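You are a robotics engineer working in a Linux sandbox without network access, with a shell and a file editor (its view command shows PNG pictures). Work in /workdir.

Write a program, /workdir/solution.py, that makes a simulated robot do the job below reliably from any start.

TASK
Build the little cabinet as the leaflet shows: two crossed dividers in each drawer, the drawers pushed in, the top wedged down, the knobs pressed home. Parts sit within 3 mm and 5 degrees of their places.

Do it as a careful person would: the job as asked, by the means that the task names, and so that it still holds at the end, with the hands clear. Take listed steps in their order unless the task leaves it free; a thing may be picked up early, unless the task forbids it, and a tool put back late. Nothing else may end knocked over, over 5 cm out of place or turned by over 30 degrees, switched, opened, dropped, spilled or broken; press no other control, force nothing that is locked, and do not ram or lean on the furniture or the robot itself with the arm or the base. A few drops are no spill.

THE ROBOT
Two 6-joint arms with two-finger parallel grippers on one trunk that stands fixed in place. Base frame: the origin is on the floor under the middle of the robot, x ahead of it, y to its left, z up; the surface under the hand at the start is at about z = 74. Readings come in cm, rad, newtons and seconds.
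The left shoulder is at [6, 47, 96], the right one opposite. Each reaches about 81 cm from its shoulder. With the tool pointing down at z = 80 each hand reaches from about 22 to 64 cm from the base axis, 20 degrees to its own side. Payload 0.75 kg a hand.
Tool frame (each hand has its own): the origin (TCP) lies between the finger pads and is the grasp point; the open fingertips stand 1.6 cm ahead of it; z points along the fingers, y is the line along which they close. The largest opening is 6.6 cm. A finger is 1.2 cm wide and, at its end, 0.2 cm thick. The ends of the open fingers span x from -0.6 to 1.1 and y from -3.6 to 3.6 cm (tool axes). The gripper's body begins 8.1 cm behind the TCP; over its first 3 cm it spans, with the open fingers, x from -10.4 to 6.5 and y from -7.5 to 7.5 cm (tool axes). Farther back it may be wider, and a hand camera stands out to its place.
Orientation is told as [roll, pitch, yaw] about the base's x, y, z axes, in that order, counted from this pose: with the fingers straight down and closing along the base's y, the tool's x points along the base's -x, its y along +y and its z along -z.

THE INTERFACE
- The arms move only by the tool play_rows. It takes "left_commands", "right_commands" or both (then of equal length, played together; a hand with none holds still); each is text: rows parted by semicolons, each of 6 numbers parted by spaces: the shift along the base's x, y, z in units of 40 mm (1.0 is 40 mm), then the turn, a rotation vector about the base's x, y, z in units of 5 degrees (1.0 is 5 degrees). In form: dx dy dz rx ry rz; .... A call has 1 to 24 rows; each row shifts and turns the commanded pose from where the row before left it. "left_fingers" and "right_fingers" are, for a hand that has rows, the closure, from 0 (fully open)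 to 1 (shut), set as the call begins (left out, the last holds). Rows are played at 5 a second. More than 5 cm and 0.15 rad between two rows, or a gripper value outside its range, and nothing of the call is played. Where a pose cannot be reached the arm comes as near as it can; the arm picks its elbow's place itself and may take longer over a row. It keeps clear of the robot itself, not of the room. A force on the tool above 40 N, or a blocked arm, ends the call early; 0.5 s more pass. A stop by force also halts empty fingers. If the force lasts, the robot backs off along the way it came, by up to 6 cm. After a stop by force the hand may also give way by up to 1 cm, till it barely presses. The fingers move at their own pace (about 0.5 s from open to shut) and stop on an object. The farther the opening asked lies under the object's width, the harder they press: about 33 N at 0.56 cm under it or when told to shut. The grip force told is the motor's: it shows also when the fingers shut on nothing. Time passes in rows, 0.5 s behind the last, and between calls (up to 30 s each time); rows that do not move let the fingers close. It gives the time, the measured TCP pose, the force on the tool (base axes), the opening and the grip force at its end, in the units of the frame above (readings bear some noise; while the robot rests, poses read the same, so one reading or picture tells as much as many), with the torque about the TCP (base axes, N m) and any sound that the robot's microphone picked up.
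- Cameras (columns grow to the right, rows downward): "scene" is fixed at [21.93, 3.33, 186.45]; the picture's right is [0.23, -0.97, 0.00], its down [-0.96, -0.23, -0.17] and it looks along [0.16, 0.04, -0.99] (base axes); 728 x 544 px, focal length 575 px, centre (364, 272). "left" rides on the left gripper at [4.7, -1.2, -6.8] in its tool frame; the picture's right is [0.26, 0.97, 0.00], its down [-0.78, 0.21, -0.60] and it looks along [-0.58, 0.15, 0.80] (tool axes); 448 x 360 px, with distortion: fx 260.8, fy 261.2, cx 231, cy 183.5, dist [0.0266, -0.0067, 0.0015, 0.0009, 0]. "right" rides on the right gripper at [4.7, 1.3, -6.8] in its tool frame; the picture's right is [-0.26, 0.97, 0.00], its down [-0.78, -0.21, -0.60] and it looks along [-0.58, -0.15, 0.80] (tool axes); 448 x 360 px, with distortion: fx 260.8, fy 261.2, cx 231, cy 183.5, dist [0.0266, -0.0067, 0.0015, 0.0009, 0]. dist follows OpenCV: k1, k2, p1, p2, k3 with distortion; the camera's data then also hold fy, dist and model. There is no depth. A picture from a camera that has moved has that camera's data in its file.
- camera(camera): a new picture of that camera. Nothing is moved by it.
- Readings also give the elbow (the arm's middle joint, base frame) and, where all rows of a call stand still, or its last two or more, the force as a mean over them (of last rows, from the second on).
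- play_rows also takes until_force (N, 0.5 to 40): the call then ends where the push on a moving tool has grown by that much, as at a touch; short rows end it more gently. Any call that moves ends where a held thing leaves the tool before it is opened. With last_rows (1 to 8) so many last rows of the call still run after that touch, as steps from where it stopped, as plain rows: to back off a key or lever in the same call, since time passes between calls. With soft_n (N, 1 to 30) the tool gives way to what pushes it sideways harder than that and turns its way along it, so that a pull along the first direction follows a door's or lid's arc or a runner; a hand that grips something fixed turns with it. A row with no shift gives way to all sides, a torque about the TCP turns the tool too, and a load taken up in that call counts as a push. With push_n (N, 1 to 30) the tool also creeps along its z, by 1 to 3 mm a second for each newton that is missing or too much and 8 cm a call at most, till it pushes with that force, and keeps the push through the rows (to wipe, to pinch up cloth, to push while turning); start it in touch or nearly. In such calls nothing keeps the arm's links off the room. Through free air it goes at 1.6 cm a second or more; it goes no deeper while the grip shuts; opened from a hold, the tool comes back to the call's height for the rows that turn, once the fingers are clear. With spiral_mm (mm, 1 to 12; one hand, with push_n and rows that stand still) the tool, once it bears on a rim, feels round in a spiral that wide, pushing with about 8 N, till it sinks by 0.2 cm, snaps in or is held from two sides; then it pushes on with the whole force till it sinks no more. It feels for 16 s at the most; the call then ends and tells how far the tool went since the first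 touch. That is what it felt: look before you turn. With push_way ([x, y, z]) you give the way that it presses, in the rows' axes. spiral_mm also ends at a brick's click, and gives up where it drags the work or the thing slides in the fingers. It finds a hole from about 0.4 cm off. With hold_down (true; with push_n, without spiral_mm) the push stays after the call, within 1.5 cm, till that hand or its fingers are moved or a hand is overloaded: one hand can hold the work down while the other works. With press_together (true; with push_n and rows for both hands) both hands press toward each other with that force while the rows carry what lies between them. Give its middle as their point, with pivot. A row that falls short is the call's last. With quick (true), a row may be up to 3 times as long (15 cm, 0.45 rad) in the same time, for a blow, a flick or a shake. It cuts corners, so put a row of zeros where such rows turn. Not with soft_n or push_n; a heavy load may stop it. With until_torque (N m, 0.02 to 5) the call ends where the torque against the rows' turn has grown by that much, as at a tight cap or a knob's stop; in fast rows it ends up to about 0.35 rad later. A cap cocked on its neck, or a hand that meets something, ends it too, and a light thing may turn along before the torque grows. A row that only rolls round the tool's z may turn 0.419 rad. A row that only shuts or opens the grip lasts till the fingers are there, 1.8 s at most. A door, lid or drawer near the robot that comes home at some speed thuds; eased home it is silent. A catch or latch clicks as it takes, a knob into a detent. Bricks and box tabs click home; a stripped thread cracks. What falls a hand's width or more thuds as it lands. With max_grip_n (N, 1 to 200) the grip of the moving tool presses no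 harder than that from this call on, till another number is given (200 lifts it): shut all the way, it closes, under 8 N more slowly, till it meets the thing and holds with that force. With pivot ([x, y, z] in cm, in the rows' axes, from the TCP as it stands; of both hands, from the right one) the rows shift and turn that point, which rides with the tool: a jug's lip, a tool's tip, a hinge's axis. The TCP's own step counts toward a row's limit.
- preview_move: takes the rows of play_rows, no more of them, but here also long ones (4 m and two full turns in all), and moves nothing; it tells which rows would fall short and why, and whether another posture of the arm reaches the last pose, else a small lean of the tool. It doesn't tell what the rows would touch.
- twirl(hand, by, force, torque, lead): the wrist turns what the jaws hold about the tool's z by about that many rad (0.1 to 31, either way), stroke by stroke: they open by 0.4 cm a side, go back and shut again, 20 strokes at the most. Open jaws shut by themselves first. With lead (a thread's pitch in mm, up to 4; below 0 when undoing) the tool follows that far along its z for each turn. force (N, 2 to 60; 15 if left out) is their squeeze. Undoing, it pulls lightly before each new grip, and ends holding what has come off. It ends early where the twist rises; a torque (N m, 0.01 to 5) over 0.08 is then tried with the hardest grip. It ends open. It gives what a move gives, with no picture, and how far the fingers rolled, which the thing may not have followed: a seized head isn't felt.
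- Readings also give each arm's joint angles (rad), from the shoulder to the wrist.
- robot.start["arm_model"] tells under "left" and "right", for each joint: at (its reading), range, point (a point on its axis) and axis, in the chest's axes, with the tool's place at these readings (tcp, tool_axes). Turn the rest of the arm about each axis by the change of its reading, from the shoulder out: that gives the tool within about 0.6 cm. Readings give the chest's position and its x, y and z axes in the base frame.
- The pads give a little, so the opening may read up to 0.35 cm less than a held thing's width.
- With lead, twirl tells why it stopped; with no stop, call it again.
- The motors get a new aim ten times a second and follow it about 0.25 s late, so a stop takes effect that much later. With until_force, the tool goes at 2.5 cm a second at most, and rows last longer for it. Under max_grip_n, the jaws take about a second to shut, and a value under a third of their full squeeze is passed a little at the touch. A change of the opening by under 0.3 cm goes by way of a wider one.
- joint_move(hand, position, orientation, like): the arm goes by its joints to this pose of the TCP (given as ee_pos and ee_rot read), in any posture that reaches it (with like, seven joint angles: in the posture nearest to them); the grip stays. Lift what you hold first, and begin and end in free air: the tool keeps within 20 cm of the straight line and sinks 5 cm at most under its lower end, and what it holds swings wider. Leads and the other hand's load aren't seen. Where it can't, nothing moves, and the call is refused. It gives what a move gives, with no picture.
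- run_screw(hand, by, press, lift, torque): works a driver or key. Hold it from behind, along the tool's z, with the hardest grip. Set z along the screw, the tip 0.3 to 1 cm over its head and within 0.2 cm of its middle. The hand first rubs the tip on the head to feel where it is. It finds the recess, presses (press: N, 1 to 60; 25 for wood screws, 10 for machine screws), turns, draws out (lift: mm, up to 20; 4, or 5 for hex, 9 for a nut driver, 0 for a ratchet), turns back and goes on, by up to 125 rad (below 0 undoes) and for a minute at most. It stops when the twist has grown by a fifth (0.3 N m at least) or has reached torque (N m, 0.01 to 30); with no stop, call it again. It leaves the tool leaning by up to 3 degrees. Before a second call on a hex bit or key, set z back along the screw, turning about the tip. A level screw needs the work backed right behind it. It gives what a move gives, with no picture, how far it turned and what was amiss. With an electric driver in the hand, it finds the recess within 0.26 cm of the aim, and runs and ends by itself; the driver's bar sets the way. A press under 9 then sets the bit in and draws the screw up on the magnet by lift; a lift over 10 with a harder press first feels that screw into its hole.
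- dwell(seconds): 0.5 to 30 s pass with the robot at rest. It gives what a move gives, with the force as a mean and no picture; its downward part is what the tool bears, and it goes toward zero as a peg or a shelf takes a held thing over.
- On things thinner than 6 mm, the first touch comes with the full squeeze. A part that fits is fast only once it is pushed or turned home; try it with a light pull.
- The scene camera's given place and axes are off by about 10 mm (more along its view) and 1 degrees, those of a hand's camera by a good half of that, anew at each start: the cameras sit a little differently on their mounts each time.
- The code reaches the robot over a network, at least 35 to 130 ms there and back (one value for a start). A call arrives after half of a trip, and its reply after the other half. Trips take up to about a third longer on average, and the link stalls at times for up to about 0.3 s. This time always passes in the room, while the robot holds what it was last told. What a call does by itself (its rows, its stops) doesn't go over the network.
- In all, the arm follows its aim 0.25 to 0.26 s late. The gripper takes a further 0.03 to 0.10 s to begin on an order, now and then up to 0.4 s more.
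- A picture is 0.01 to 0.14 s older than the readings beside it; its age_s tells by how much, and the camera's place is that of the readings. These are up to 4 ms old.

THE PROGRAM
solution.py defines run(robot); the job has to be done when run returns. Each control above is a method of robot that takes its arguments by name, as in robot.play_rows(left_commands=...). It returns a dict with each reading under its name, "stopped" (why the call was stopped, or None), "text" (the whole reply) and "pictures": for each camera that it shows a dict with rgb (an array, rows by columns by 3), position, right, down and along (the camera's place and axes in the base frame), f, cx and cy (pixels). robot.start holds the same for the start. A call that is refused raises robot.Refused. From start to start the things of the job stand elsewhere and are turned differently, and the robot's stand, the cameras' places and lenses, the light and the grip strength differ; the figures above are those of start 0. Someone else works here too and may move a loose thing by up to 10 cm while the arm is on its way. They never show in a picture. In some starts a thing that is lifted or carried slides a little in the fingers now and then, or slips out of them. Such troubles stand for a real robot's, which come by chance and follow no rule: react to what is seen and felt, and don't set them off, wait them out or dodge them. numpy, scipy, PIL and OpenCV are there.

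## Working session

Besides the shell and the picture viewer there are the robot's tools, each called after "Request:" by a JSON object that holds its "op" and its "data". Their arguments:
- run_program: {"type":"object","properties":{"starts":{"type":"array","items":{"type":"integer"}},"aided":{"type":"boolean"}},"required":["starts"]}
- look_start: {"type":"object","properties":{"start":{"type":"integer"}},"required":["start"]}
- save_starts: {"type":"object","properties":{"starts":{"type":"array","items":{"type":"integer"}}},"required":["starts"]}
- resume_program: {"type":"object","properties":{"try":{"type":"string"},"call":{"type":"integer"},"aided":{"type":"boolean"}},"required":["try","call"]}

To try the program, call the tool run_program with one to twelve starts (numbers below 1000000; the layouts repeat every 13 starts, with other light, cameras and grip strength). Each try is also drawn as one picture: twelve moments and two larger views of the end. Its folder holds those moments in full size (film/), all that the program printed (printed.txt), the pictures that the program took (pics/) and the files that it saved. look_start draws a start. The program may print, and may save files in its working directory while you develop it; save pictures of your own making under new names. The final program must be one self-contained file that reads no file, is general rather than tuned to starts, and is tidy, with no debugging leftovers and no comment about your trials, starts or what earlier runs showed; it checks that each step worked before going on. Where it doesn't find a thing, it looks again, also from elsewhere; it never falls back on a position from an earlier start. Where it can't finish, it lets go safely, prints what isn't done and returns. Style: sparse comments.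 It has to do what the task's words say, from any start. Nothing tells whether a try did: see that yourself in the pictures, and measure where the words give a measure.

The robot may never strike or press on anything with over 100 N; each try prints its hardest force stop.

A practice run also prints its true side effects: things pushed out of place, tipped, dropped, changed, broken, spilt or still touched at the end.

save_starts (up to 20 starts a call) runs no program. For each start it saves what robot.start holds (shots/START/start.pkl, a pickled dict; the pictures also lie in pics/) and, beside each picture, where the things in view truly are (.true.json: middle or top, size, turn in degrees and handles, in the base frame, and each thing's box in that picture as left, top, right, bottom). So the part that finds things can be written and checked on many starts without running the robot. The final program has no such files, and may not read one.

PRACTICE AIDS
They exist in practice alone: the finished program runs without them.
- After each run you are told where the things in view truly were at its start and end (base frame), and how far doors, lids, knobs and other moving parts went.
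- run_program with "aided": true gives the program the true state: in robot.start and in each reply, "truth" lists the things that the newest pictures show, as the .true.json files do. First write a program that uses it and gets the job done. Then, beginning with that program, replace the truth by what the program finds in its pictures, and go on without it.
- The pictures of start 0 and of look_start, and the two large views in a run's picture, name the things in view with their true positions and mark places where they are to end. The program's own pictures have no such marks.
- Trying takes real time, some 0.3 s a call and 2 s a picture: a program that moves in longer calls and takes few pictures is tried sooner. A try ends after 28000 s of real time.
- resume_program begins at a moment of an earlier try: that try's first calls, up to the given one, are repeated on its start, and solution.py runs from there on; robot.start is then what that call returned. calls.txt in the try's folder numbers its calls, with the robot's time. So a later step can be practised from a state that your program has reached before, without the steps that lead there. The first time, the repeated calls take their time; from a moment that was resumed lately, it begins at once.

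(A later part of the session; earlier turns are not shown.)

```bash
cd /workdir; cat src/j_plan.py
```

```text
STAND_OFF, LIFT, HOVER, RACK_DEPTH, SLOT_DEPTH = 5.0, 2.6, 2.5, 1.5, 1.0
AWKWARD = 4.0
HOLD_DOWN, COUNTER, SNAP_FORCE = 23.0, 0.4, 24.0
HALF_TURN = flat(0, 0, 0, math.pi)
TIP_CORNERS = FINGER_TIP + box_corners((-0.49, 0.49), (-0.18, 0.18), (0,))


class Grip:
    """A way to hold a part: the tool's pose in the part's axes, the width held, and what speaks against it."""

    def __init__(self, tip, across, ahead, width, spare, cost):
        R = np.column_stack([np.cross(across, ahead), across, ahead])
        self.T, self.width, self.cost = pose(tip - R @ FINGER_TIP, R), width, cost
        self.opening, self.parting = min(width + spare, OPEN), width + min(spare, 1.0)


def fan(middles, across, width, leans, beyond=1.0, spare=1.6, cost=0.0, down=-EZ, best=0):
    """Grips whose tips reach beyond each middle, leant about the line of closing by so many degrees."""
    return [Grip(middle + beyond * ahead, flip * across, ahead, width, spare, cost + ((lean - best) / 70) ** 2)
            for lean in (range(-leans, leans + 1, 10) if isinstance(leans, int) else leans)
            for ahead in [rot(across * lean * DEG) @ down] for middle in middles for flip in (1, -1)]


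def low_fan(point, across, width, leans, cost=0.0, best=0, spare=1.6, down=-EZ):
    """Grips on a low part, with the lowest corner of the tips as low as the point."""
    return [grip for lean in leans for grip in fan([point - down * 0.49 * abs(math.sin(lean * DEG))], across, width,
                                                   [lean], 0, spare, cost, down, best)]


def divider_grips(y):
    """From above across its thickness, and across its height for when it lies flat."""
    return fan([(0, -y, 2.4), (0, y, 2.4)], EX, 0.6, 50) + [
        grip for at in (-y, y) for grip in low_fan(vec(-0.14, at, 1.5), EZ, 3.0, range(-55, 56, 11), 1, spare=1.2, down=-EX)]


def pushes(point, way):
    """Poses of the shut fingers whose foremost edge bears on a point along the way."""
    basis = rot(np.cross(-EZ, way) * QUARTER) if abs(way[2]) < 0.5 else np.eye(3)
    for heading, lean, roll in itertools.product(range(0, 360, 30), (15, 30, 45, 60), range(0, 360, 45)):
        R = basis @ tool_axes(heading * DEG, lean * DEG, roll * DEG)
        corners = TIP_CORNERS @ R.T
        foremost = corners[corners @ way > (corners @ way).max() - 0.03].mean(0)
        if R[2, 2] < -0.49:
            yield Grip(point - foremost + R @ FINGER_TIP, R[:, 1], R[:, 2], 0, 0, (lean / 50) ** 2)


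class Kind:
    """How parts of one shape are handled: their mass, their grips, the turns that leave them alike, grips that serve
    only to move them about the table, and angles by which the closing fingers can turn them into line."""

    def __init__(self, mass, grips, likes=(HALF_TURN,), table_grips=(), skews=()):
        self.mass, self.grips, self.table_grips = mass, grips, list(table_grips)
        self.likes = np.array([np.eye(4), *likes, *[flat(0, 0, 0, skew * DEG) for skew in skews]])
        self.like_costs = vec(0, *[0] * len(likes), *[3 + abs(skew) / 10 for skew in skews])


SIDE_GRIPS = (fan([(0, 0, 14.9)], EX, 4.0, 70) + fan([(0, 0, 12.9)], EY, 1.2, 70, cost=3)
              + fan([(0, 0, 13.9)], EX, 4.0, (-90, -70, -60, -50, 50, 60, 70, 90), 0, cost=4))
LEANS = range(-45, 46, 9)
KINDS = {
    FOOT: Kind(0.31, fan([(0, y, -0.5) for y in (-8.83, 8.83)], EY, 1.93, 40, 0.8, 0.65)),
    SIDES[1]: Kind(0.11, SIDE_GRIPS, ()),
    SIDES[-1]: Kind(0.11, SIDE_GRIPS, ()),
    BACK: Kind(0.065, [grip for y in (0, -1.5, 1.5, -3, 3) for grip in fan([(0, y, 12.1)], EX, 0.6, 70, cost=0.1 * y * y)]),
    TOP: Kind(0.19, fan([(0, 0, 3.3)], EX, 1.6, 50, 1.2)),
    DRAWER: Kind(0.17, fan([(-4.05, y, 2.6) for y in (-1.9, 1.9)], EX, 1.6, 50), (),
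                 fan([(4.4, y, 2.6) for y in (-1.9, 1.9)], EX, 0.9, 30, cost=0.5)),
    LONG_DIVIDER: Kind(0.012, divider_grips(1.5)),
    SHORT_DIVIDER: Kind(0.008, divider_grips(1.8)),
    WEDGE: Kind(0.005, low_fan(vec(-1.5, 0, 0.25), EY, 1.2, LEANS[:6], best=-25)
                + low_fan(vec(-1.5, 0, 0.25), EY, 1.2, LEANS[6:], 1), (),
                [grip for x in (0, -1.5, 1.2) for grip in low_fan(vec(x, 0, 0.25), EY, 1.2, LEANS, 0.2 + abs(x) / 5, spare=2.8)]
                + low_fan(0.25 * EZ, EY, 1.2, LEANS) + low_fan(0.25 * EZ, EX, 4.6, LEANS, 7), (-35, -25, -15, 15, 25, 35)),
    KNOB: Kind(0.005, [grip for roll in range(-90, 91, 15) for grip in fan(
        [(-1.35, 0, 0)], rot(EX * roll * DEG) @ EY, 2.2, (15, 25, 35, 45, 55), 0.55, down=EX, best=25)],
        [pose(R=rot(EX * roll * DEG)) for roll in range(15, 360, 15)]),
}


class Seat(Frame):
    """Where a part belongs. In its own axes: its leading points, its way in, and the offset at which it enters best."""

    def __init__(self, local, parent=None, depth=0.0, leads=((0, 0, 0),), way=-EZ, entry=(0, 0, 0), shorts=(0.0,),
                 wobble=0.012, tight=False):
        super().__init__(local, parent)
        self.wobble, self.drifts = wobble, []
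        self.depth, self.shorts, self.own_way, self.entry, self.tight = depth, shorts, way, vec(*entry), tight
        self.leads = np.array(leads, float)
        self.lead = self.leads.mean(0)

    @property
    def way(self):
        return self.T[:3, :3] @ self.own_way

    def has(self, thing):
        """Whether the thing has been let go in this seat, though it may not be home."""
        return thing.parent is self.parent and thing.seat is not None and norm(thing.seat.place - self.place) < 0.1

    def shortfall(self, thing):
        return (self.place - thing.place) @ self.way

    def short_by(self, distance, beside=0):
        return self.T @ pose(beside - distance * self.own_way)


class Plan:
    def __init__(self, cost, arm, grip, like=None, short=0.0):
        self.cost, self.arm, self.grip, self.like, self.short = cost, arm, grip, like, short


# By hand, grip and shortfall: a lower bound of the cost, and a function that tells the rest.
Placings = collections.namedtuple("Placings", "grips shorts bounds surcharge")


def cheapest(bounds, surcharge, tries=2000):
    """The index of the least cost, and that cost, given lower bounds and a function that tells the rest."""
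    best, least = None, math.inf
    for index in zip(*np.unravel_index(np.argsort(bounds, axis=None)[:tries], bounds.shape)):
        if bounds[index] >= least:
            break
        cost = bounds[index] + surcharge(*index)
        if cost < least:
            best, least = index, float(cost)
    return best, least


@contextlib.contextmanager
def imagined(*moves):
    """Lets things stand for a while at other poses, each given with what it would ride on."""
    before = [(thing, thing.local, thing.parent) for thing, _, _ in moves]
    for thing, T, parent in moves:
        thing.put(T, parent)
    try:
        yield
    finally:
        for thing, local, parent in before:
            thing.local, thing.parent = local, parent


class Planner(Survey):
    """Chooses the hand and the grip with which a part can be both taken and placed."""

    def room(self, arm, qs, gap, skip=(), alone=True):
        """The cost of how near the hand comes to things; infinite if it would touch."""
        least = self.clearance(arm, qs, gap, skip=skip, alone=alone).min()
        return math.inf if least < 0.12 else 2 * math.exp(-least / 0.25)

    def room_at(self, arm, thing, T, qs, gap, alone=True):
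        """The same, with the thing standing at another pose."""
        with imagined((thing, T, None)):
            return self.room(arm, qs, gap, alone=alone)

    def placings(self, thing, seat, only=None):
        """The ways to bring a thing to its seat: by either hand, or by one only while the other stays where it is."""
        kind = KINDS[thing.shape]
        grips = kind.grips + kind.table_grips * (seat.parent is None)
        tools = np.array([grip.T for grip in grips])[:, None]
        ends, hover = np.array([seat.short_by(short) for short in seat.shorts]) @ tools, seat.short_by(seat.depth + HOVER) @ tools
        qs, strains = zip(*[arm.reach(ends, backed(ends, 4), hover) for arm in self.arms])
        bounds = (np.array(strains) + [[grip.cost] for grip in grips] + 0.5 * np.array(seat.shorts)
                  + np.maximum(0, -ends[..., 2, 0]) + np.where(hover[..., 2, 2] > -0.15, math.inf, 0))
        bounds[[only not in (None, arm) for arm in self.arms]] = math.inf

        @functools.cache
        def surcharge(a, g, s):
            arm, run = self.arms[a], qs[a][g, s]
            cost = self.room_at(arm, thing, seat.short_by(seat.shorts[s], seat.entry), run[:2], grips[g].parting, not only)
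            if cost < math.inf:
                cost += self.room(arm, run[2:], grips[g].width, [thing])
            return cost + (0.15 * max(0, SNAP_FORCE - arm.strength(run[0], seat.way)) if seat.tight else 0)
        return Placings(grips, seat.shorts, bounds, surcharge)

    def plan(self, thing, placings, start=None):
        """The best of the placings for which the thing can also be taken from its start; None if there is none."""
        (grips, shorts, put_bounds, put_surcharge), kind = placings, KINDS[thing.shape]
        start = thing.T if start is None else start
        tools = start @ kind.likes @ np.array([grip.T for grip in grips])[:, None]
        qs, strains = map(np.array, zip(*[arm.reach(tools, backed(tools, STAND_OFF), pose(LIFT * EZ) @ tools)
                                          for arm in self.arms]))
        bounds = (strains + kind.like_costs + 0.03 * np.abs(qs[..., 0, 5])
                  + np.where(tools[..., 2, 2] > -0.15, math.inf, 0.3 * (1 + tools[..., 2, 2])))

        @functools.cache
        def take_surcharge(a, g, k):
            return self.room_at(self.arms[a], thing, start, qs[a, g, k, :2], grips[g].opening)

        def surcharge(a, g, s, k):
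            cost = put_surcharge(a, g, s)
            return cost + take_surcharge(a, g, k) if cost < math.inf else cost
        index, cost = cheapest(put_bounds[..., None] + bounds[:, :, None], surcharge)
        return index and Plan(cost, self.arms[index[0]], grips[index[1]], kind.likes[index[3]], shorts[index[2]])

    def plan_push(self, thing, seat, points, arms, force, crowding=None):
        """The hand and its pose for pushing the thing home at one of the points, with a force; None if there is none.
        If the other hand is to stay at work, `crowding` tells what a posture costs on that account."""
        grips, alone = [grip for point in points for grip in pushes(point, seat.own_way)], crowding is None
        tools = np.array([grip.T for grip in grips])
        qs, strains = map(np.array, zip(*[arm.reach(seat.short_by(0.5) @ tools, thing.T @ pose(-1.5 * seat.own_way) @ tools,
                                                    seat.short_by(-0.3) @ tools) for arm in arms]))

        def surcharge(a, g):
            arm, run = arms[a], qs[a, g]
            cost = self.room(arm, run[1:2], 0, alone=alone)
            if cost < math.inf:
                cost += self.room_at(arm, thing, seat.T, run[:1], 0) + self.room(arm, run[2:], 0, [thing], alone)
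                cost += 0 if alone else crowding(run[2])
            return cost + 0.01 * rows_between(arm.q, run[1]) + 0.3 * max(0, norm(force) - arm.strength(run[2], unit(force)))
        index, cost = cheapest(strains + [grip.cost for grip in grips], surcharge, 500)
        return index and Plan(cost, arms[index[0]], grips[index[1]])

    def gaps_at(self, shape, poses, things):
        """The least distance of a shape from the things, at each pose."""
        points = shape.skin(1.2)
        cloud = np.array([apply(T, points) for T in poses])
        return least_gap(cloud, np.zeros(len(points)), things, False)

    def on_the_table(self, shape, T):
        cells = np.round(cells_of(apply(T, shape.middle + 1.1 * (shape.corners - shape.middle)))).astype(int)
        return bool(np.all((cells >= 0) & (cells < self.table.shape)) and self.table[tuple(cells.T)].all())

    def free_places(self, thing, near, avoid, count=1500):
        """Poses on the table, about a point and the nearest first, at which the thing would have room, and how much."""
        rest = RESTS[thing.shape][0] if thing.shape in RESTS else resting(thing.shape, levelling(thing.T))
        offsets = self.rng.normal(size=(count, 2)) * self.rng.uniform(2, 24, (count, 1))
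        sway = 0.6 if thing.shape is KNOB or (thing.shape is not WEDGE and rest[2, 2] > 0.9) else math.pi
        poses = [flat(*(near + offset), 0, yaw_of(thing.T) * (thing.shape is not KNOB) + self.rng.uniform(-sway, sway)) @ rest
                 for offset in offsets[np.argsort(np.linalg.norm(offsets, axis=1))]]
        gaps, margins = (self.gaps_at(thing.shape, poses, things) for things in (self.obstacles([thing]), avoid))
        return [(T, gap) for T, gap, margin in zip(poses, gaps, margins)
                if gap > 1.5 and margin > 0.5 and self.on_the_table(thing.shape, T)]

    def cost_of(self, thing, placings):
        plan = self.plan(thing, placings)
        return plan.cost if plan else math.inf

    def plan_move(self, thing, near, onward, avoid):
        """A free place about a point and the plan that puts the thing there; `onward` tells the cost of going on from it."""
        grips = KINDS[thing.shape].grips + KINDS[thing.shape].table_grips
        easiest = self.plan(thing, Placings(grips, (0.0,), np.tile([[grip.cost] for grip in grips], (2, 1, 1)), lambda *_: 0.0))
        found, places = [], self.free_places(thing, near, avoid) if easiest else []
        for k, (T, gap) in enumerate(places[::1 + len(places) // 150]):
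            plan = len(found) < 5 and self.plan(thing, self.placings(thing, Seat(T)))
            if plan and plan.cost < easiest.cost + 2 + 0.04 * k:
                with imagined((thing, T, None)):
                    cost = onward()
                found += [(cost + plan.cost - 0.6 * gap, T, plan)] * (cost < math.inf)
        return min(found, key=lambda entry: entry[0])[1:] if found else None

    def plan_stopover(self, divider):
        """A seat in the rack for a fallen divider, upright or else on end, with its cost and its plan; None if there is none."""
        rack, half, found = self.the(DIVIDER_RACK), divider.shape.high[1], []
        taken = [thing.local[0, 3] for thing in self.things if thing.parent is rack and thing is not divider]
        for slot, shape in SLOTS:
            if shape is divider.shape and all(abs(x - slot[0, 3]) > 1 for x in taken):
                upright = Seat(slot, rack, RACK_DEPTH, (half * EY, -half * EY))
                on_end = [Seat(slot @ turn @ pose((0, 1.5, half), rot(EX * QUARTER)), rack, SLOT_DEPTH,
                               [(0, -half, 0), (0, -half, 3)], -EY, wobble=0.07) for turn in (np.eye(4), HALF_TURN)]
                for seat in [upright] + on_end:
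                    plan = self.plan(divider, self.placings(divider, seat))
                    if plan:
                        with imagined((divider, seat.T, rack)):
                            onward = 0 if seat is upright else 5 + self.cost_of(divider, self.placings(divider, upright))
                        found += [(plan.cost + onward, seat, plan)] * (onward < math.inf)
        return min(found, key=lambda entry: entry[0]) if found else None

    def plan_shove(self, thing):
        """A hand, and where its shut fingers begin and end a sweep that takes the thing to a handier place; or None."""
        corners, middle, sweeps = apply(thing.T, thing.shape.corners), middle_of(thing), []
        for heading, length in itertools.product(range(0, 360, 30), (3, 6)):
            way = rot(EZ * heading * DEG) @ EX
            poses, behind = [moved(thing.T, share * length * way) for share in (0.5, 1)], ((middle - corners) @ way).max()
            gaps = self.gaps_at(thing.shape, poses, self.obstacles([thing]))
            reach = min(abs(norm((middle + length * way - shoulder)[:2]) - 42) for shoulder in SHOULDER.values())
            if gaps.min() > -0.1 and self.on_the_table(thing.shape, poses[1]):
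                sweeps.append((0.4 * reach - gaps[1] + 0.2 * behind, pose(-(behind + 1.5) * way), pose((length - behind) * way)))
        turns = [tool_axes(*angles * DEG) for angles in np.mgrid[0:360:30, 0:56:11, 0:360:45].reshape(3, -1).T]
        tools = np.array([pose(vec(*middle[:2], corners[:, 2].min() + 0.3 - (TIP_CORNERS @ R[2]).min())
                               - R @ FINGER_TIP * (1, 1, 0), R) for R in turns])
        if not sweeps:
            return None
        costs, starts, ends = (np.array(column)[:, None] for column in zip(*sweeps))
        starts, ends = starts @ tools, ends @ tools
        qs, strains = map(np.array, zip(*[arm.reach(pose(LIFT * EZ) @ starts, starts, ends) for arm in self.arms]))

        def surcharge(a, s, g):
            arm, run = self.arms[a], qs[a, s, g]
            return self.room(arm, run[:2], 0) + self.room(arm, np.linspace(run[1], run[2], 5), 0, [thing])
        index, _ = cheapest(strains + costs + tools[:, 2, 2], surcharge)
        return index and (self.arms[index[0]], starts[index[1:]], ends[index[1:]])

    def plan_handover(self, thing, placings):
        """A pose in the air at which the thing can change hands, the giver's plan and the taker's."""
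        found = []
        for x, y, yaw in itertools.product((28, 33), (-5, 0, 5), (-20, 0, 20)):
            T = flat(x, y, TABLE + 12, yaw * DEG)
            taking = self.gaps_at(thing.shape, [T], self.obstacles([thing]))[0] > 2.5 and self.plan(thing, placings, T)
            if taking:
                with taking.arm.imagined(taking.arm.joints(T @ taking.like @ taking.grip.T)):
                    giving = self.plan(thing, self.placings(thing, Seat(T), self.other(taking.arm)))
                if giving:
                    found.append((giving.cost + taking.cost, T, giving, taking))
        return min(found, key=lambda entry: entry[0])[1:] if found else None
```

```bash
cd /workdir; cat src/k_hands.py
```

```text
def slippage(now, before):
    """How far a thing has slid or turned in the fingers between two of its poses in the hand."""
    off = now @ inv(before)
    return max(norm(apply(off, FINGER_TIP) - FINGER_TIP), 4 * norm(rotvec(off[:3, :3])))


class Hands(Planner):
    """Takes parts, feels them into their seats and lets them go."""

    def seated(self, thing, seat, short=0.0):
        """Takes the thing to be in its seat, about so far from home."""
        thing.put(seat.short_by(np.clip(short, 0, 0.8 * seat.depth)), seat.parent)
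        thing.seat = seat
        self.belief.reset(thing, spread_about(pose(seat.lead), 0.05 + 0.12 * np.abs(seat.own_way), seat.wobble))

    def unsure(self, thing, shift, turn):
        """Allows that the thing has moved, in the ways that are open to it."""
        if self.holder(thing):
            tip = inv(thing.local) @ pose(FINGER_TIP - EZ)
            covariance = spread_about(tip, (shift, 0.1 * shift, shift), (0.2 * turn, turn, 0.2 * turn))
        elif thing.parent is None:
            covariance = lying(thing.T, shift, turn)
        elif thing.seat:
            self.seated(thing, thing.seat, thing.seat.shortfall(thing))
            covariance = spread(min(shift, 0.25 * thing.seat.depth) * thing.seat.own_way, 0)
        else:
            covariance = spread(min(0.5 * shift, 0.3), min(0.5 * turn, 0.06))
        self.belief.loosen(thing, covariance)

    def confirm(self, things, *arms):
        """Looks, and widens the search till those of the things that should be in view are found, with what bears them."""
        bases = {thing.root: middle_of(thing.root) for thing in things if thing.root in self.things}
        drawers = [drawer for drawer in self.all_of(DRAWER) if drawer.parent in bases]
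        matches, views = self.look(*arms), self.views
        for stage, widening in enumerate(((0.3, 0.05), (0.5, 0.1), (1.2, 0.25), None)):
            lost = ([thing for thing in bases if matches.get(thing, 1) < 0.52]
                    or [thing for thing in things if matches.get(thing, 1) < 0.5])
            crept = [drawer for drawer in drawers if matches.get(drawer, 1) < 0.5 and stage < 2]
            if not lost and not crept:
                break
            if widening is None:
                raise Trouble(f"the {lost[0].name} is not where it was")
            if stage == 1 and any(thing.parent is None and thing.shape not in RESTS for thing in lost):
                self.check_scene()
            for thing in lost + crept:
                self.unsure(thing, *widening)
            for arm in arms:
                self.belief.loosen(arm, ARM_DRIFT * 100 * bool(lost))
            matches, self.views = self.learn(views), views
        for thing, place in bases.items():
            if norm(middle_of(thing) - place) > 1.5:
                raise Trouble(f"the {thing.name} has been moved")

    def shows_dark(self, thing, view):
        """Whether the view is as dark as a wedge or a knob where the thing should be."""
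        points = apply(thing.T, 0.4 * thing.shape.middle + 0.6 * thing.shape.skin(0.4))
        points = points[view.sees(points, [other for other in self.things if other is not thing])]
        columns, rows = view.project(points).astype(int).T
        return len(points) > 10 and np.median(view.image[rows, columns, 0]) < 80

    def inspect(self, thing):
        """Looks at a mounted thing with either free hand; a small part that is not there is taken for lost."""
        point, small, missed = middle_of(thing), thing.shape in RESTS, False
        for arm in sorted(self.arms, key=lambda arm: norm(point - SHOULDER[arm.side])):
            if not arm.held and self.observe(arm, [thing], point):
                self.confirm([thing.root], arm)
                self.unsure(thing, 0.4, 0.04)
                if self.learn(self.views).get(thing, 0) > 0.55 or (small and self.shows_dark(thing, self.views[0])):
                    return
                missed = True
        if missed:
            if small and thing not in self.fast:
                self.things.remove(thing)
            raise Trouble(f"the {thing.name} is not in its place")

    def holds(self, arm):
        return -0.45 < arm.gap - arm.plan.grip.width < 0.3

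    def check_hold(self, arm):
        if not self.holds(arm):
            raise Trouble(f"the {arm.held.name} is not held")

    def find_in_hand(self, arm):
        """Looks at the held thing, which may have slid in the fingers; tells how far it is from the planned grip."""
        self.check_hold(arm)
        thing, start, planned = arm.held, arm.held.local, inv(arm.plan.grip.T)
        self.views = [self.view(arm)]

        def tried(local, shift, turn, odds):
            thing.local = local
            prior = spread_about(inv(local) @ pose(FINGER_TIP), (shift, 0.04, shift), (0.015, turn, 0.015))
            fit = Fit(self.views, [thing], self.things, [thing], prior, 4).search(1, 500)
            return fit.score * odds, fit.overall(), thing.local, prior
        results, down = [tried(start, 0.1, 0.012, 1.0), tried(start, 0.25, 0.06, 0.78)], arm.tool.T[2, :3] * (-1, 0, -1)
        if results[0][1] < 0.75:
            results += [tried(moved(planned, drop * down, turn * EY, FINGER_TIP), 0.25, 0.06, 0.65)
                        for drop in (0, 0.6, 1.2, 1.8) for turn in (0, -0.17, 0.17, -0.5, 0.5)]
        _, match, local, prior = max(results, key=lambda result: result[0])
        thing.local = local if match > 0.5 else start
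        if match <= 0.5:
            raise Trouble(f"the {thing.name} is not to be seen in the hand")
        self.belief.loosen(thing, prior / 4)
        self.learn(self.views)
        return slippage(thing.local, planned)

    def grasp(self, thing, plan):
        arm, grip = plan.arm, plan.grip

        def target():
            return thing.T @ plan.like @ grip.T
        self.travel(arm, arm.solve(backed(target(), STAND_OFF)), grip.opening, not self.holder(thing))
        for _ in range(3):
            self.unsure(thing, 0.06, 0.01)
            self.confirm([thing], arm)
            if norm(backed(target(), STAND_OFF)[:3, 3] - arm.tool.place) < 0.8:
                break
            self.slide(arm, backed(target(), STAND_OFF))
        self.follow(arm, self.line(arm, backed(target(), STAND_OFF), backed(target(), 1), 1.0)
                    + self.line(arm, backed(target(), 1), target(), 0.5))
        self.settle(arm, target(), 0.13)
        self.rest(arm, 0, 3)
        arm.plan = plan
        if not self.holds(arm):
            self.let_go(arm)
            raise Trouble(f"the fingers missed the {thing.name}")
        slip = inv(arm.tool.T) @ target() @ pose(FINGER_TIP)
        thing.put(arm.tool.T @ pose(slip[:3, 3] * (1, 0, 1), rot(EY * rotvec(slip[:3, :3])[1]))
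                  @ inv(grip.T @ pose(FINGER_TIP)), arm.tool)
        self.belief.reset(thing, spread_about(grip.T @ pose(FINGER_TIP), (0.1, 0.05, 0.1), (0.015, 0.02, 0.015)))
        arm.held = thing

    def pick(self, thing, plan):
        """Takes the thing and lifts it clear; if it slides in the fingers, sets it down and takes it anew."""
        arm, parent = plan.arm, thing.parent
        for tries_left in (3, 2, 1, 0):
            self.grasp(thing, plan)
            start, arm.load = thing.T, KINDS[thing.shape].mass
            arm.home = Seat(start) if parent is None else Seat(inv(parent.T) @ start, parent, RACK_DEPTH, [thing.shape.low * EZ])
            self.slide(arm, moved(arm.tool.T, LIFT * EZ), 0.6)
            if self.find_in_hand(arm) < 0.6 or not tries_left:
                return
            self.slide(arm, moved(self.carrying(arm, start), 0.1 * EZ), 0.4)
            self.release(arm, parent, start)
            plan.like = np.eye(4)
            self.belief.reset(thing, spread((0.2, 0.2, 0.05), (0.02, 0.02, 0.05)))

    def let_go(self, arm):
        arm.held, arm.load = None, 0.0
        self.rest(arm, arm.plan.grip.parting, 1)
        self.slide(arm, backed(arm.tool.T, 4), 0.8)

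    def release(self, arm, parent, T):
        arm.load = 0.0
        self.rest(arm, rows=1)
        arm.held.put(T, parent)
        self.let_go(arm)

    def carrying(self, arm, T):
        """The tool's pose that brings the held thing to a pose."""
        return T @ inv(arm.held.local)

    def lag(self, arm, seat):
        """How far the held thing's hindmost leading point is short of its seat, and how far the thing is beside its way."""
        off = apply(inv(seat.T) @ arm.held.T, seat.leads) - seat.leads
        along = off @ seat.own_way
        return -along.min(), off.mean(0) - along.mean() * seat.own_way

    def approach(self, arm, seat):
        """Carries the held thing to just before its seat and lines it up by sight; tells which hands see it."""
        self.travel(arm, arm.solve(self.carrying(arm, seat.short_by(seat.depth + HOVER, 5 * seat.entry))))
        self.unsure(seat.root, 0.05, 0.005)
        self.find_in_hand(arm)
        self.slide(arm, self.carrying(arm, seat.short_by(seat.depth + 1, 4 * seat.entry)), 0.6)
        self.confirm([arm.held, seat.root], arm)
        point = apply(seat.short_by(seat.depth), seat.lead)
        own = unit(point - arm.camera.place)
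        if not self.observe(self.other(arm), [arm.held, seat.parent], point, liking=lambda along: -2 * abs(along @ own)):
            return [arm]
        self.confirm([arm.held, seat.root], self.other(arm))
        return self.arms

    def review(self, arm, seat, eyes):
        """Looks after a touch, which may have turned the held thing in the fingers or shifted the work."""
        self.check_hold(arm)
        before = arm.held.local
        self.unsure(arm.held, 0.06, 0.05)
        self.unsure(seat.root, 0.08, 0.007)
        self.confirm([arm.held, seat.root], *eyes)
        if slippage(arm.held.local, before) > 1.2:
            arm.held.local = before
            raise Trouble(f"the {arm.held.name} has slid in the fingers")

    def dip(self, arm, seat, beside, deep):
        """Moves the held thing from just before its seat to so deep into it, allowing for how it drifted aside before."""
        drift = np.mean(seat.drifts[-3:] or [0], 0)
        aim = beside - drift ** 3 / (drift ** 2 + 0.1 ** 2)
        before, within = (self.carrying(arm, seat.short_by(seat.depth + ahead, aim)) for ahead in (0.4, -deep))
        self.slide(arm, before, 0.5)
        self.settle(arm, before, 0.09, apply(arm.held.local, seat.lead), 2)
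        self.follow(arm, self.line(arm, before, within, 0.35))
        seat.drifts.append((self.lag(arm, seat)[1] - aim).clip(-0.4, 0.4))

    def peck(self, arm, seat, enters, play=0.07, tries=8):
        """Tries the held thing at its seat, each time where a hit is likeliest, till it enters."""
        errors = self.rng.standard_t(3, (300, 3)) * 0.04 * (1 - np.abs(seat.own_way))
        odds, offset = np.ones(len(errors)), np.zeros(3)
        kinship = np.exp(-np.sum((errors[:, None] - errors) ** 2, 2) / (2 * play ** 2))
        for _ in range(tries):
            if enters(seat.entry + offset):
                return
            odds *= 1 - 0.6 * np.all(np.abs(self.lag(arm, seat)[1] - seat.entry - errors) < play, 1)
            offset = errors[np.argmax(kinship @ odds)]
            self.slide(arm, moved(arm.tool.T, -0.6 * seat.way), 0.5)
        raise Trouble(f"the {arm.held.name} does not enter")

    def drive(self, arm, seat, eyes, short=0.0, force=3.0):
        """Pushes the entered thing on along its way in stages, and rocks it where it sticks."""
        left, beside = self.lag(arm, seat)
        offset, stage, stalls = beside.clip(-0.1, 0.1) * (seat.entry == 0) + 0.5 * seat.entry, 0.9, 0

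        def aim(distance):
            return self.carrying(arm, seat.short_by(max(distance, short - 0.15), offset))
        while left > short + (0.25 if stalls > 2 else 0.12):
            if stalls > 4 or left > seat.depth - 0.15:
                raise Trouble(f"the {arm.held.name} sticks")
            if stalls:
                point = apply(arm.held.T, seat.lead)
                self.follow(arm, [arm.joints(moved(aim(left - 0.15 * k), self.rng.normal(0, 0.08, 3),
                                                   self.rng.normal(0, 0.01, 3), point)) for k in range(6)],
                            force=seat.way * force * stalls / 2)
            else:
                self.slide(arm, aim(left - stage), 0.5)
            wanted = min(left - short, 0.75 if stalls else stage)
            self.check_hold(arm)
            if stage < 1 or -arm.force @ seat.way > 7 or left - self.lag(arm, seat)[0] < wanted - 0.3:
                self.review(arm, seat, eyes)
            before, left = left, self.lag(arm, seat)[0]
            stalls = 0 if before - left > max(0.6 * wanted, 0.2) else stalls + 1
            stage = 0.9 if stalls else 1.8

    def work_in(self, arm, seat, eyes, short):
        def enters(beside):
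            self.dip(arm, seat, beside, 0.65)
            self.review(arm, seat, eyes)
            left, beside = self.lag(arm, seat)
            return left < seat.depth - 0.33 and norm(beside - seat.entry) < 0.35
        self.peck(arm, seat, enters)
        self.drive(arm, seat, eyes, short)

    def face(self, thing, way, plan, make_room=True):
        """Brings the shut fingers to just before the thing."""
        self.travel(plan.arm, plan.arm.solve(thing.T @ pose(-1.5 * way) @ plan.grip.T), 0, make_room)
        self.confirm([thing.root], plan.arm)

    def touch(self, thing, way, plan):
        """Lays the shut fingers against the thing."""
        near = thing.T @ pose(-0.5 * way) @ plan.grip.T
        self.slide(plan.arm, near, 0.5)
        self.settle(plan.arm, near, 0.12)
        self.slide(plan.arm, thing.T @ pose(0.1 * way) @ plan.grip.T, 0.3)

    def withdraw(self, arm, way):
        """Stops pressing and backs off."""
        self.follow(arm, [arm.q] * 3 + self.line(arm, arm.tool.T, moved(arm.tool.T, -3 * way), 0.8))

    def push(self, thing, seat, point, force=3.0):
        """Pushes a loose thing home with the shut fingers."""
        plan = self.plan_push(thing, seat, [point], self.arms, force * seat.way)
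        if plan is None:
            raise Trouble(f"no hand reaches the {thing.name} to push it")
        arm = plan.arm
        self.face(thing, seat.own_way, plan)
        self.touch(thing, seat.own_way, plan)
        try:
            home = seat.short_by(-0.2) @ plan.grip.T
            self.slide(arm, home, 0.4, force=seat.way * force / 2)
            self.follow(arm, [arm.joints(home)] * 4, force=seat.way * force)
            self.seated(thing, seat, (point - apply(inv(seat.T) @ arm.tool.T @ inv(plan.grip.T), point)) @ seat.own_way)
            self.unsure(seat.root, 0.15, 0.01)
        finally:
            self.withdraw(arm, seat.way)
        self.confirm([thing], arm)

    def insert(self, arm, seat, short=0.0):
        """Brings the held thing into a seat and lets it go."""
        thing, eyes = arm.held, self.approach(arm, seat)
        try:
            self.work_in(arm, seat, eyes, short)
        except Trouble:
            if self.holds(arm):
                self.slide(arm, moved(arm.tool.T, (self.lag(arm, seat)[0] - seat.depth - 1) * seat.way), 0.5)
            raise
        left = self.lag(arm, seat)[0] if seat.way[2] > -0.5 else 0.0
        self.release(arm, seat.parent, thing.T)
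        self.seated(thing, seat, left)
        self.confirm([thing], arm)

    def lay_down(self, arm, T):
        """Sets the held thing on the table."""
        thing, seat = arm.held, Seat(T)
        self.travel(arm, arm.solve(self.carrying(arm, seat.short_by(HOVER))))
        self.find_in_hand(arm)
        self.slide(arm, self.carrying(arm, seat.short_by(0.4)), 0.5)
        self.settle(arm, self.carrying(arm, seat.short_by(0.4)), 0.2)
        self.slide(arm, self.carrying(arm, seat.short_by(-0.2)), 0.25)
        self.release(arm, None, moved(seat.T, (thing.place - seat.place) * (1, 1, 0)))
        self.belief.reset(thing, lying(thing.T, 0.3, 0.05, 0.02, 0.002))
        self.confirm([thing], arm)

    def put_back(self, arm):
        if arm.home and arm.home.parent:
            self.insert(arm, arm.home)
        elif arm.home:
            self.lay_down(arm, arm.home.T)

    def hand_over(self, thing, T, giving, taking):
        self.pick(thing, giving)
        self.travel(giving.arm, giving.arm.solve(self.carrying(giving.arm, T)))
        self.find_in_hand(giving.arm)
        self.grasp(thing, taking)
        taking.arm.load, taking.arm.home = KINDS[thing.shape].mass, None
        self.let_go(giving.arm)
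        self.find_in_hand(taking.arm)

    def holder(self, thing):
        return next((arm for arm in self.arms if arm.held is thing), None)

    def relocate(self, thing, near, onward=lambda: 0.0, avoid=()):
        """Moves a thing to a better place on the table; tells whether there was one."""
        move = self.plan_move(thing, near, onward, avoid)
        if move:
            self.pick(thing, move[1])
            self.lay_down(move[1].arm, move[0])
        return bool(move)

    def shove(self, thing):
        """Pushes a thing that no grip takes some way along the table; it must then be found anew."""
        sweep = self.plan_shove(thing)
        if sweep:
            arm, start, end = sweep
            self.travel(arm, arm.solve(moved(start, LIFT * EZ)), 0)
            self.slide(arm, start, 0.6)
            self.settle(arm, start, 0.13)
            thing.local = moved(thing.T, 0.6 * between(start, end)[0])
            self.mislay(thing)
            self.slide(arm, end, 0.5)
            self.slide(arm, moved(arm.tool.T, LIFT * EZ - 0.1 * between(start, end)[0]), 0.6)

    def make_handy(self, thing, placings):
        """Moves a thing that no grip brings to its seat to where one may; tells whether it could."""
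        if thing.shape not in DIVIDERS:
            return thing.parent is None and self.relocate(thing, vec(35, 0), lambda: self.cost_of(thing, placings))
        if thing.parent and tilt_of(thing.T) < 0.3:
            return False
        stopover = self.plan_stopover(thing)
        if stopover:
            _, seat, plan = stopover
            self.pick(thing, plan)
            self.insert(plan.arm, seat)
            return True
        return self.relocate(thing, thing.place[:2], lambda: (self.plan_stopover(thing) or [math.inf])[0])

    def fetch(self, thing, seat):
        """Takes a part in a grip that suits its seat, by way of other places or of the other hand if it must."""
        for _ in range(4):
            placings = self.placings(thing, seat)
            plan = self.plan(thing, placings)
            if (plan is None or plan.cost > AWKWARD) and thing.shape is BACK:
                handover = self.plan_handover(thing, placings)
                if handover and (plan is None or handover[2].cost < plan.cost - 0.5):
                    return self.hand_over(thing, *handover)
            if plan:
                return self.pick(thing, plan)
            if not self.make_handy(thing, placings):
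                break
        if thing.parent is None and thing.shape in (*RESTS, *DIVIDERS):
            self.shove(thing)
        raise Trouble(f"no grip brings the {thing.name} to its place")

    def mount(self, thing, seat):
        """Takes a part to its seat, from wherever it has got to."""
        if seat.has(thing):
            return self.inspect(thing)
        if not self.holder(thing):
            self.fetch(thing, seat)
        arm = self.holder(thing)
        self.insert(arm, seat, arm.plan.short)

    def mislay(self, thing):
        """Notes that the thing lies in an unknown way, somewhere below where it was."""
        if thing.shape in RESTS:
            self.things.remove(thing)
        else:
            self.fallen[thing] = vec(*middle_of(thing)[:2], TABLE + 1.5)
            thing.put(flat(*middle_of(thing)[:2], 0, yaw_of(thing.T)) @ resting(thing.shape, levelling(thing.T)))
            self.belief.reset(thing, spread(0.1, 0.01))

    def recover(self, afresh):
        """Gets a clear view after a trouble; to begin afresh, the hands put back what they hold."""
        for arm in self.arms:
            if arm.held and not self.holds(arm):
                self.mislay(arm.held)
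                arm.held, arm.load = None, 0.0
            if arm.held and (afresh or self.find_in_hand(arm) > 1.2):
                self.put_back(arm)
        for arm in self.arms:
            if arm.adrift or not arm.held:
                self.park(arm)
        self.anchor()
        for thing in list(self.fallen):
            self.find_fallen(thing, self.fallen[thing])
            del self.fallen[thing]
            self.park(min(self.arms, key=lambda arm: (arm.held is not None, norm(thing.place - SHOULDER[arm.side]))))
        if not self.check_scene():
            for arm in self.arms:
                self.park(arm)
            self.check_scene()
        self.things = [thing for thing in self.things if thing.parent or thing.shape not in RESTS]
        self.note_small_parts(self.views[0])

    def attempt(self, step, *arguments):
        """Does a step; after a trouble it looks again and tries anew."""
        for count in range(8):
            try:
                if count:
                    self.recover(count % 2 == 0)
                else:
                    self.check_scene()
                return step(*arguments)
            except Trouble as trouble:
                last = trouble
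        raise last
```

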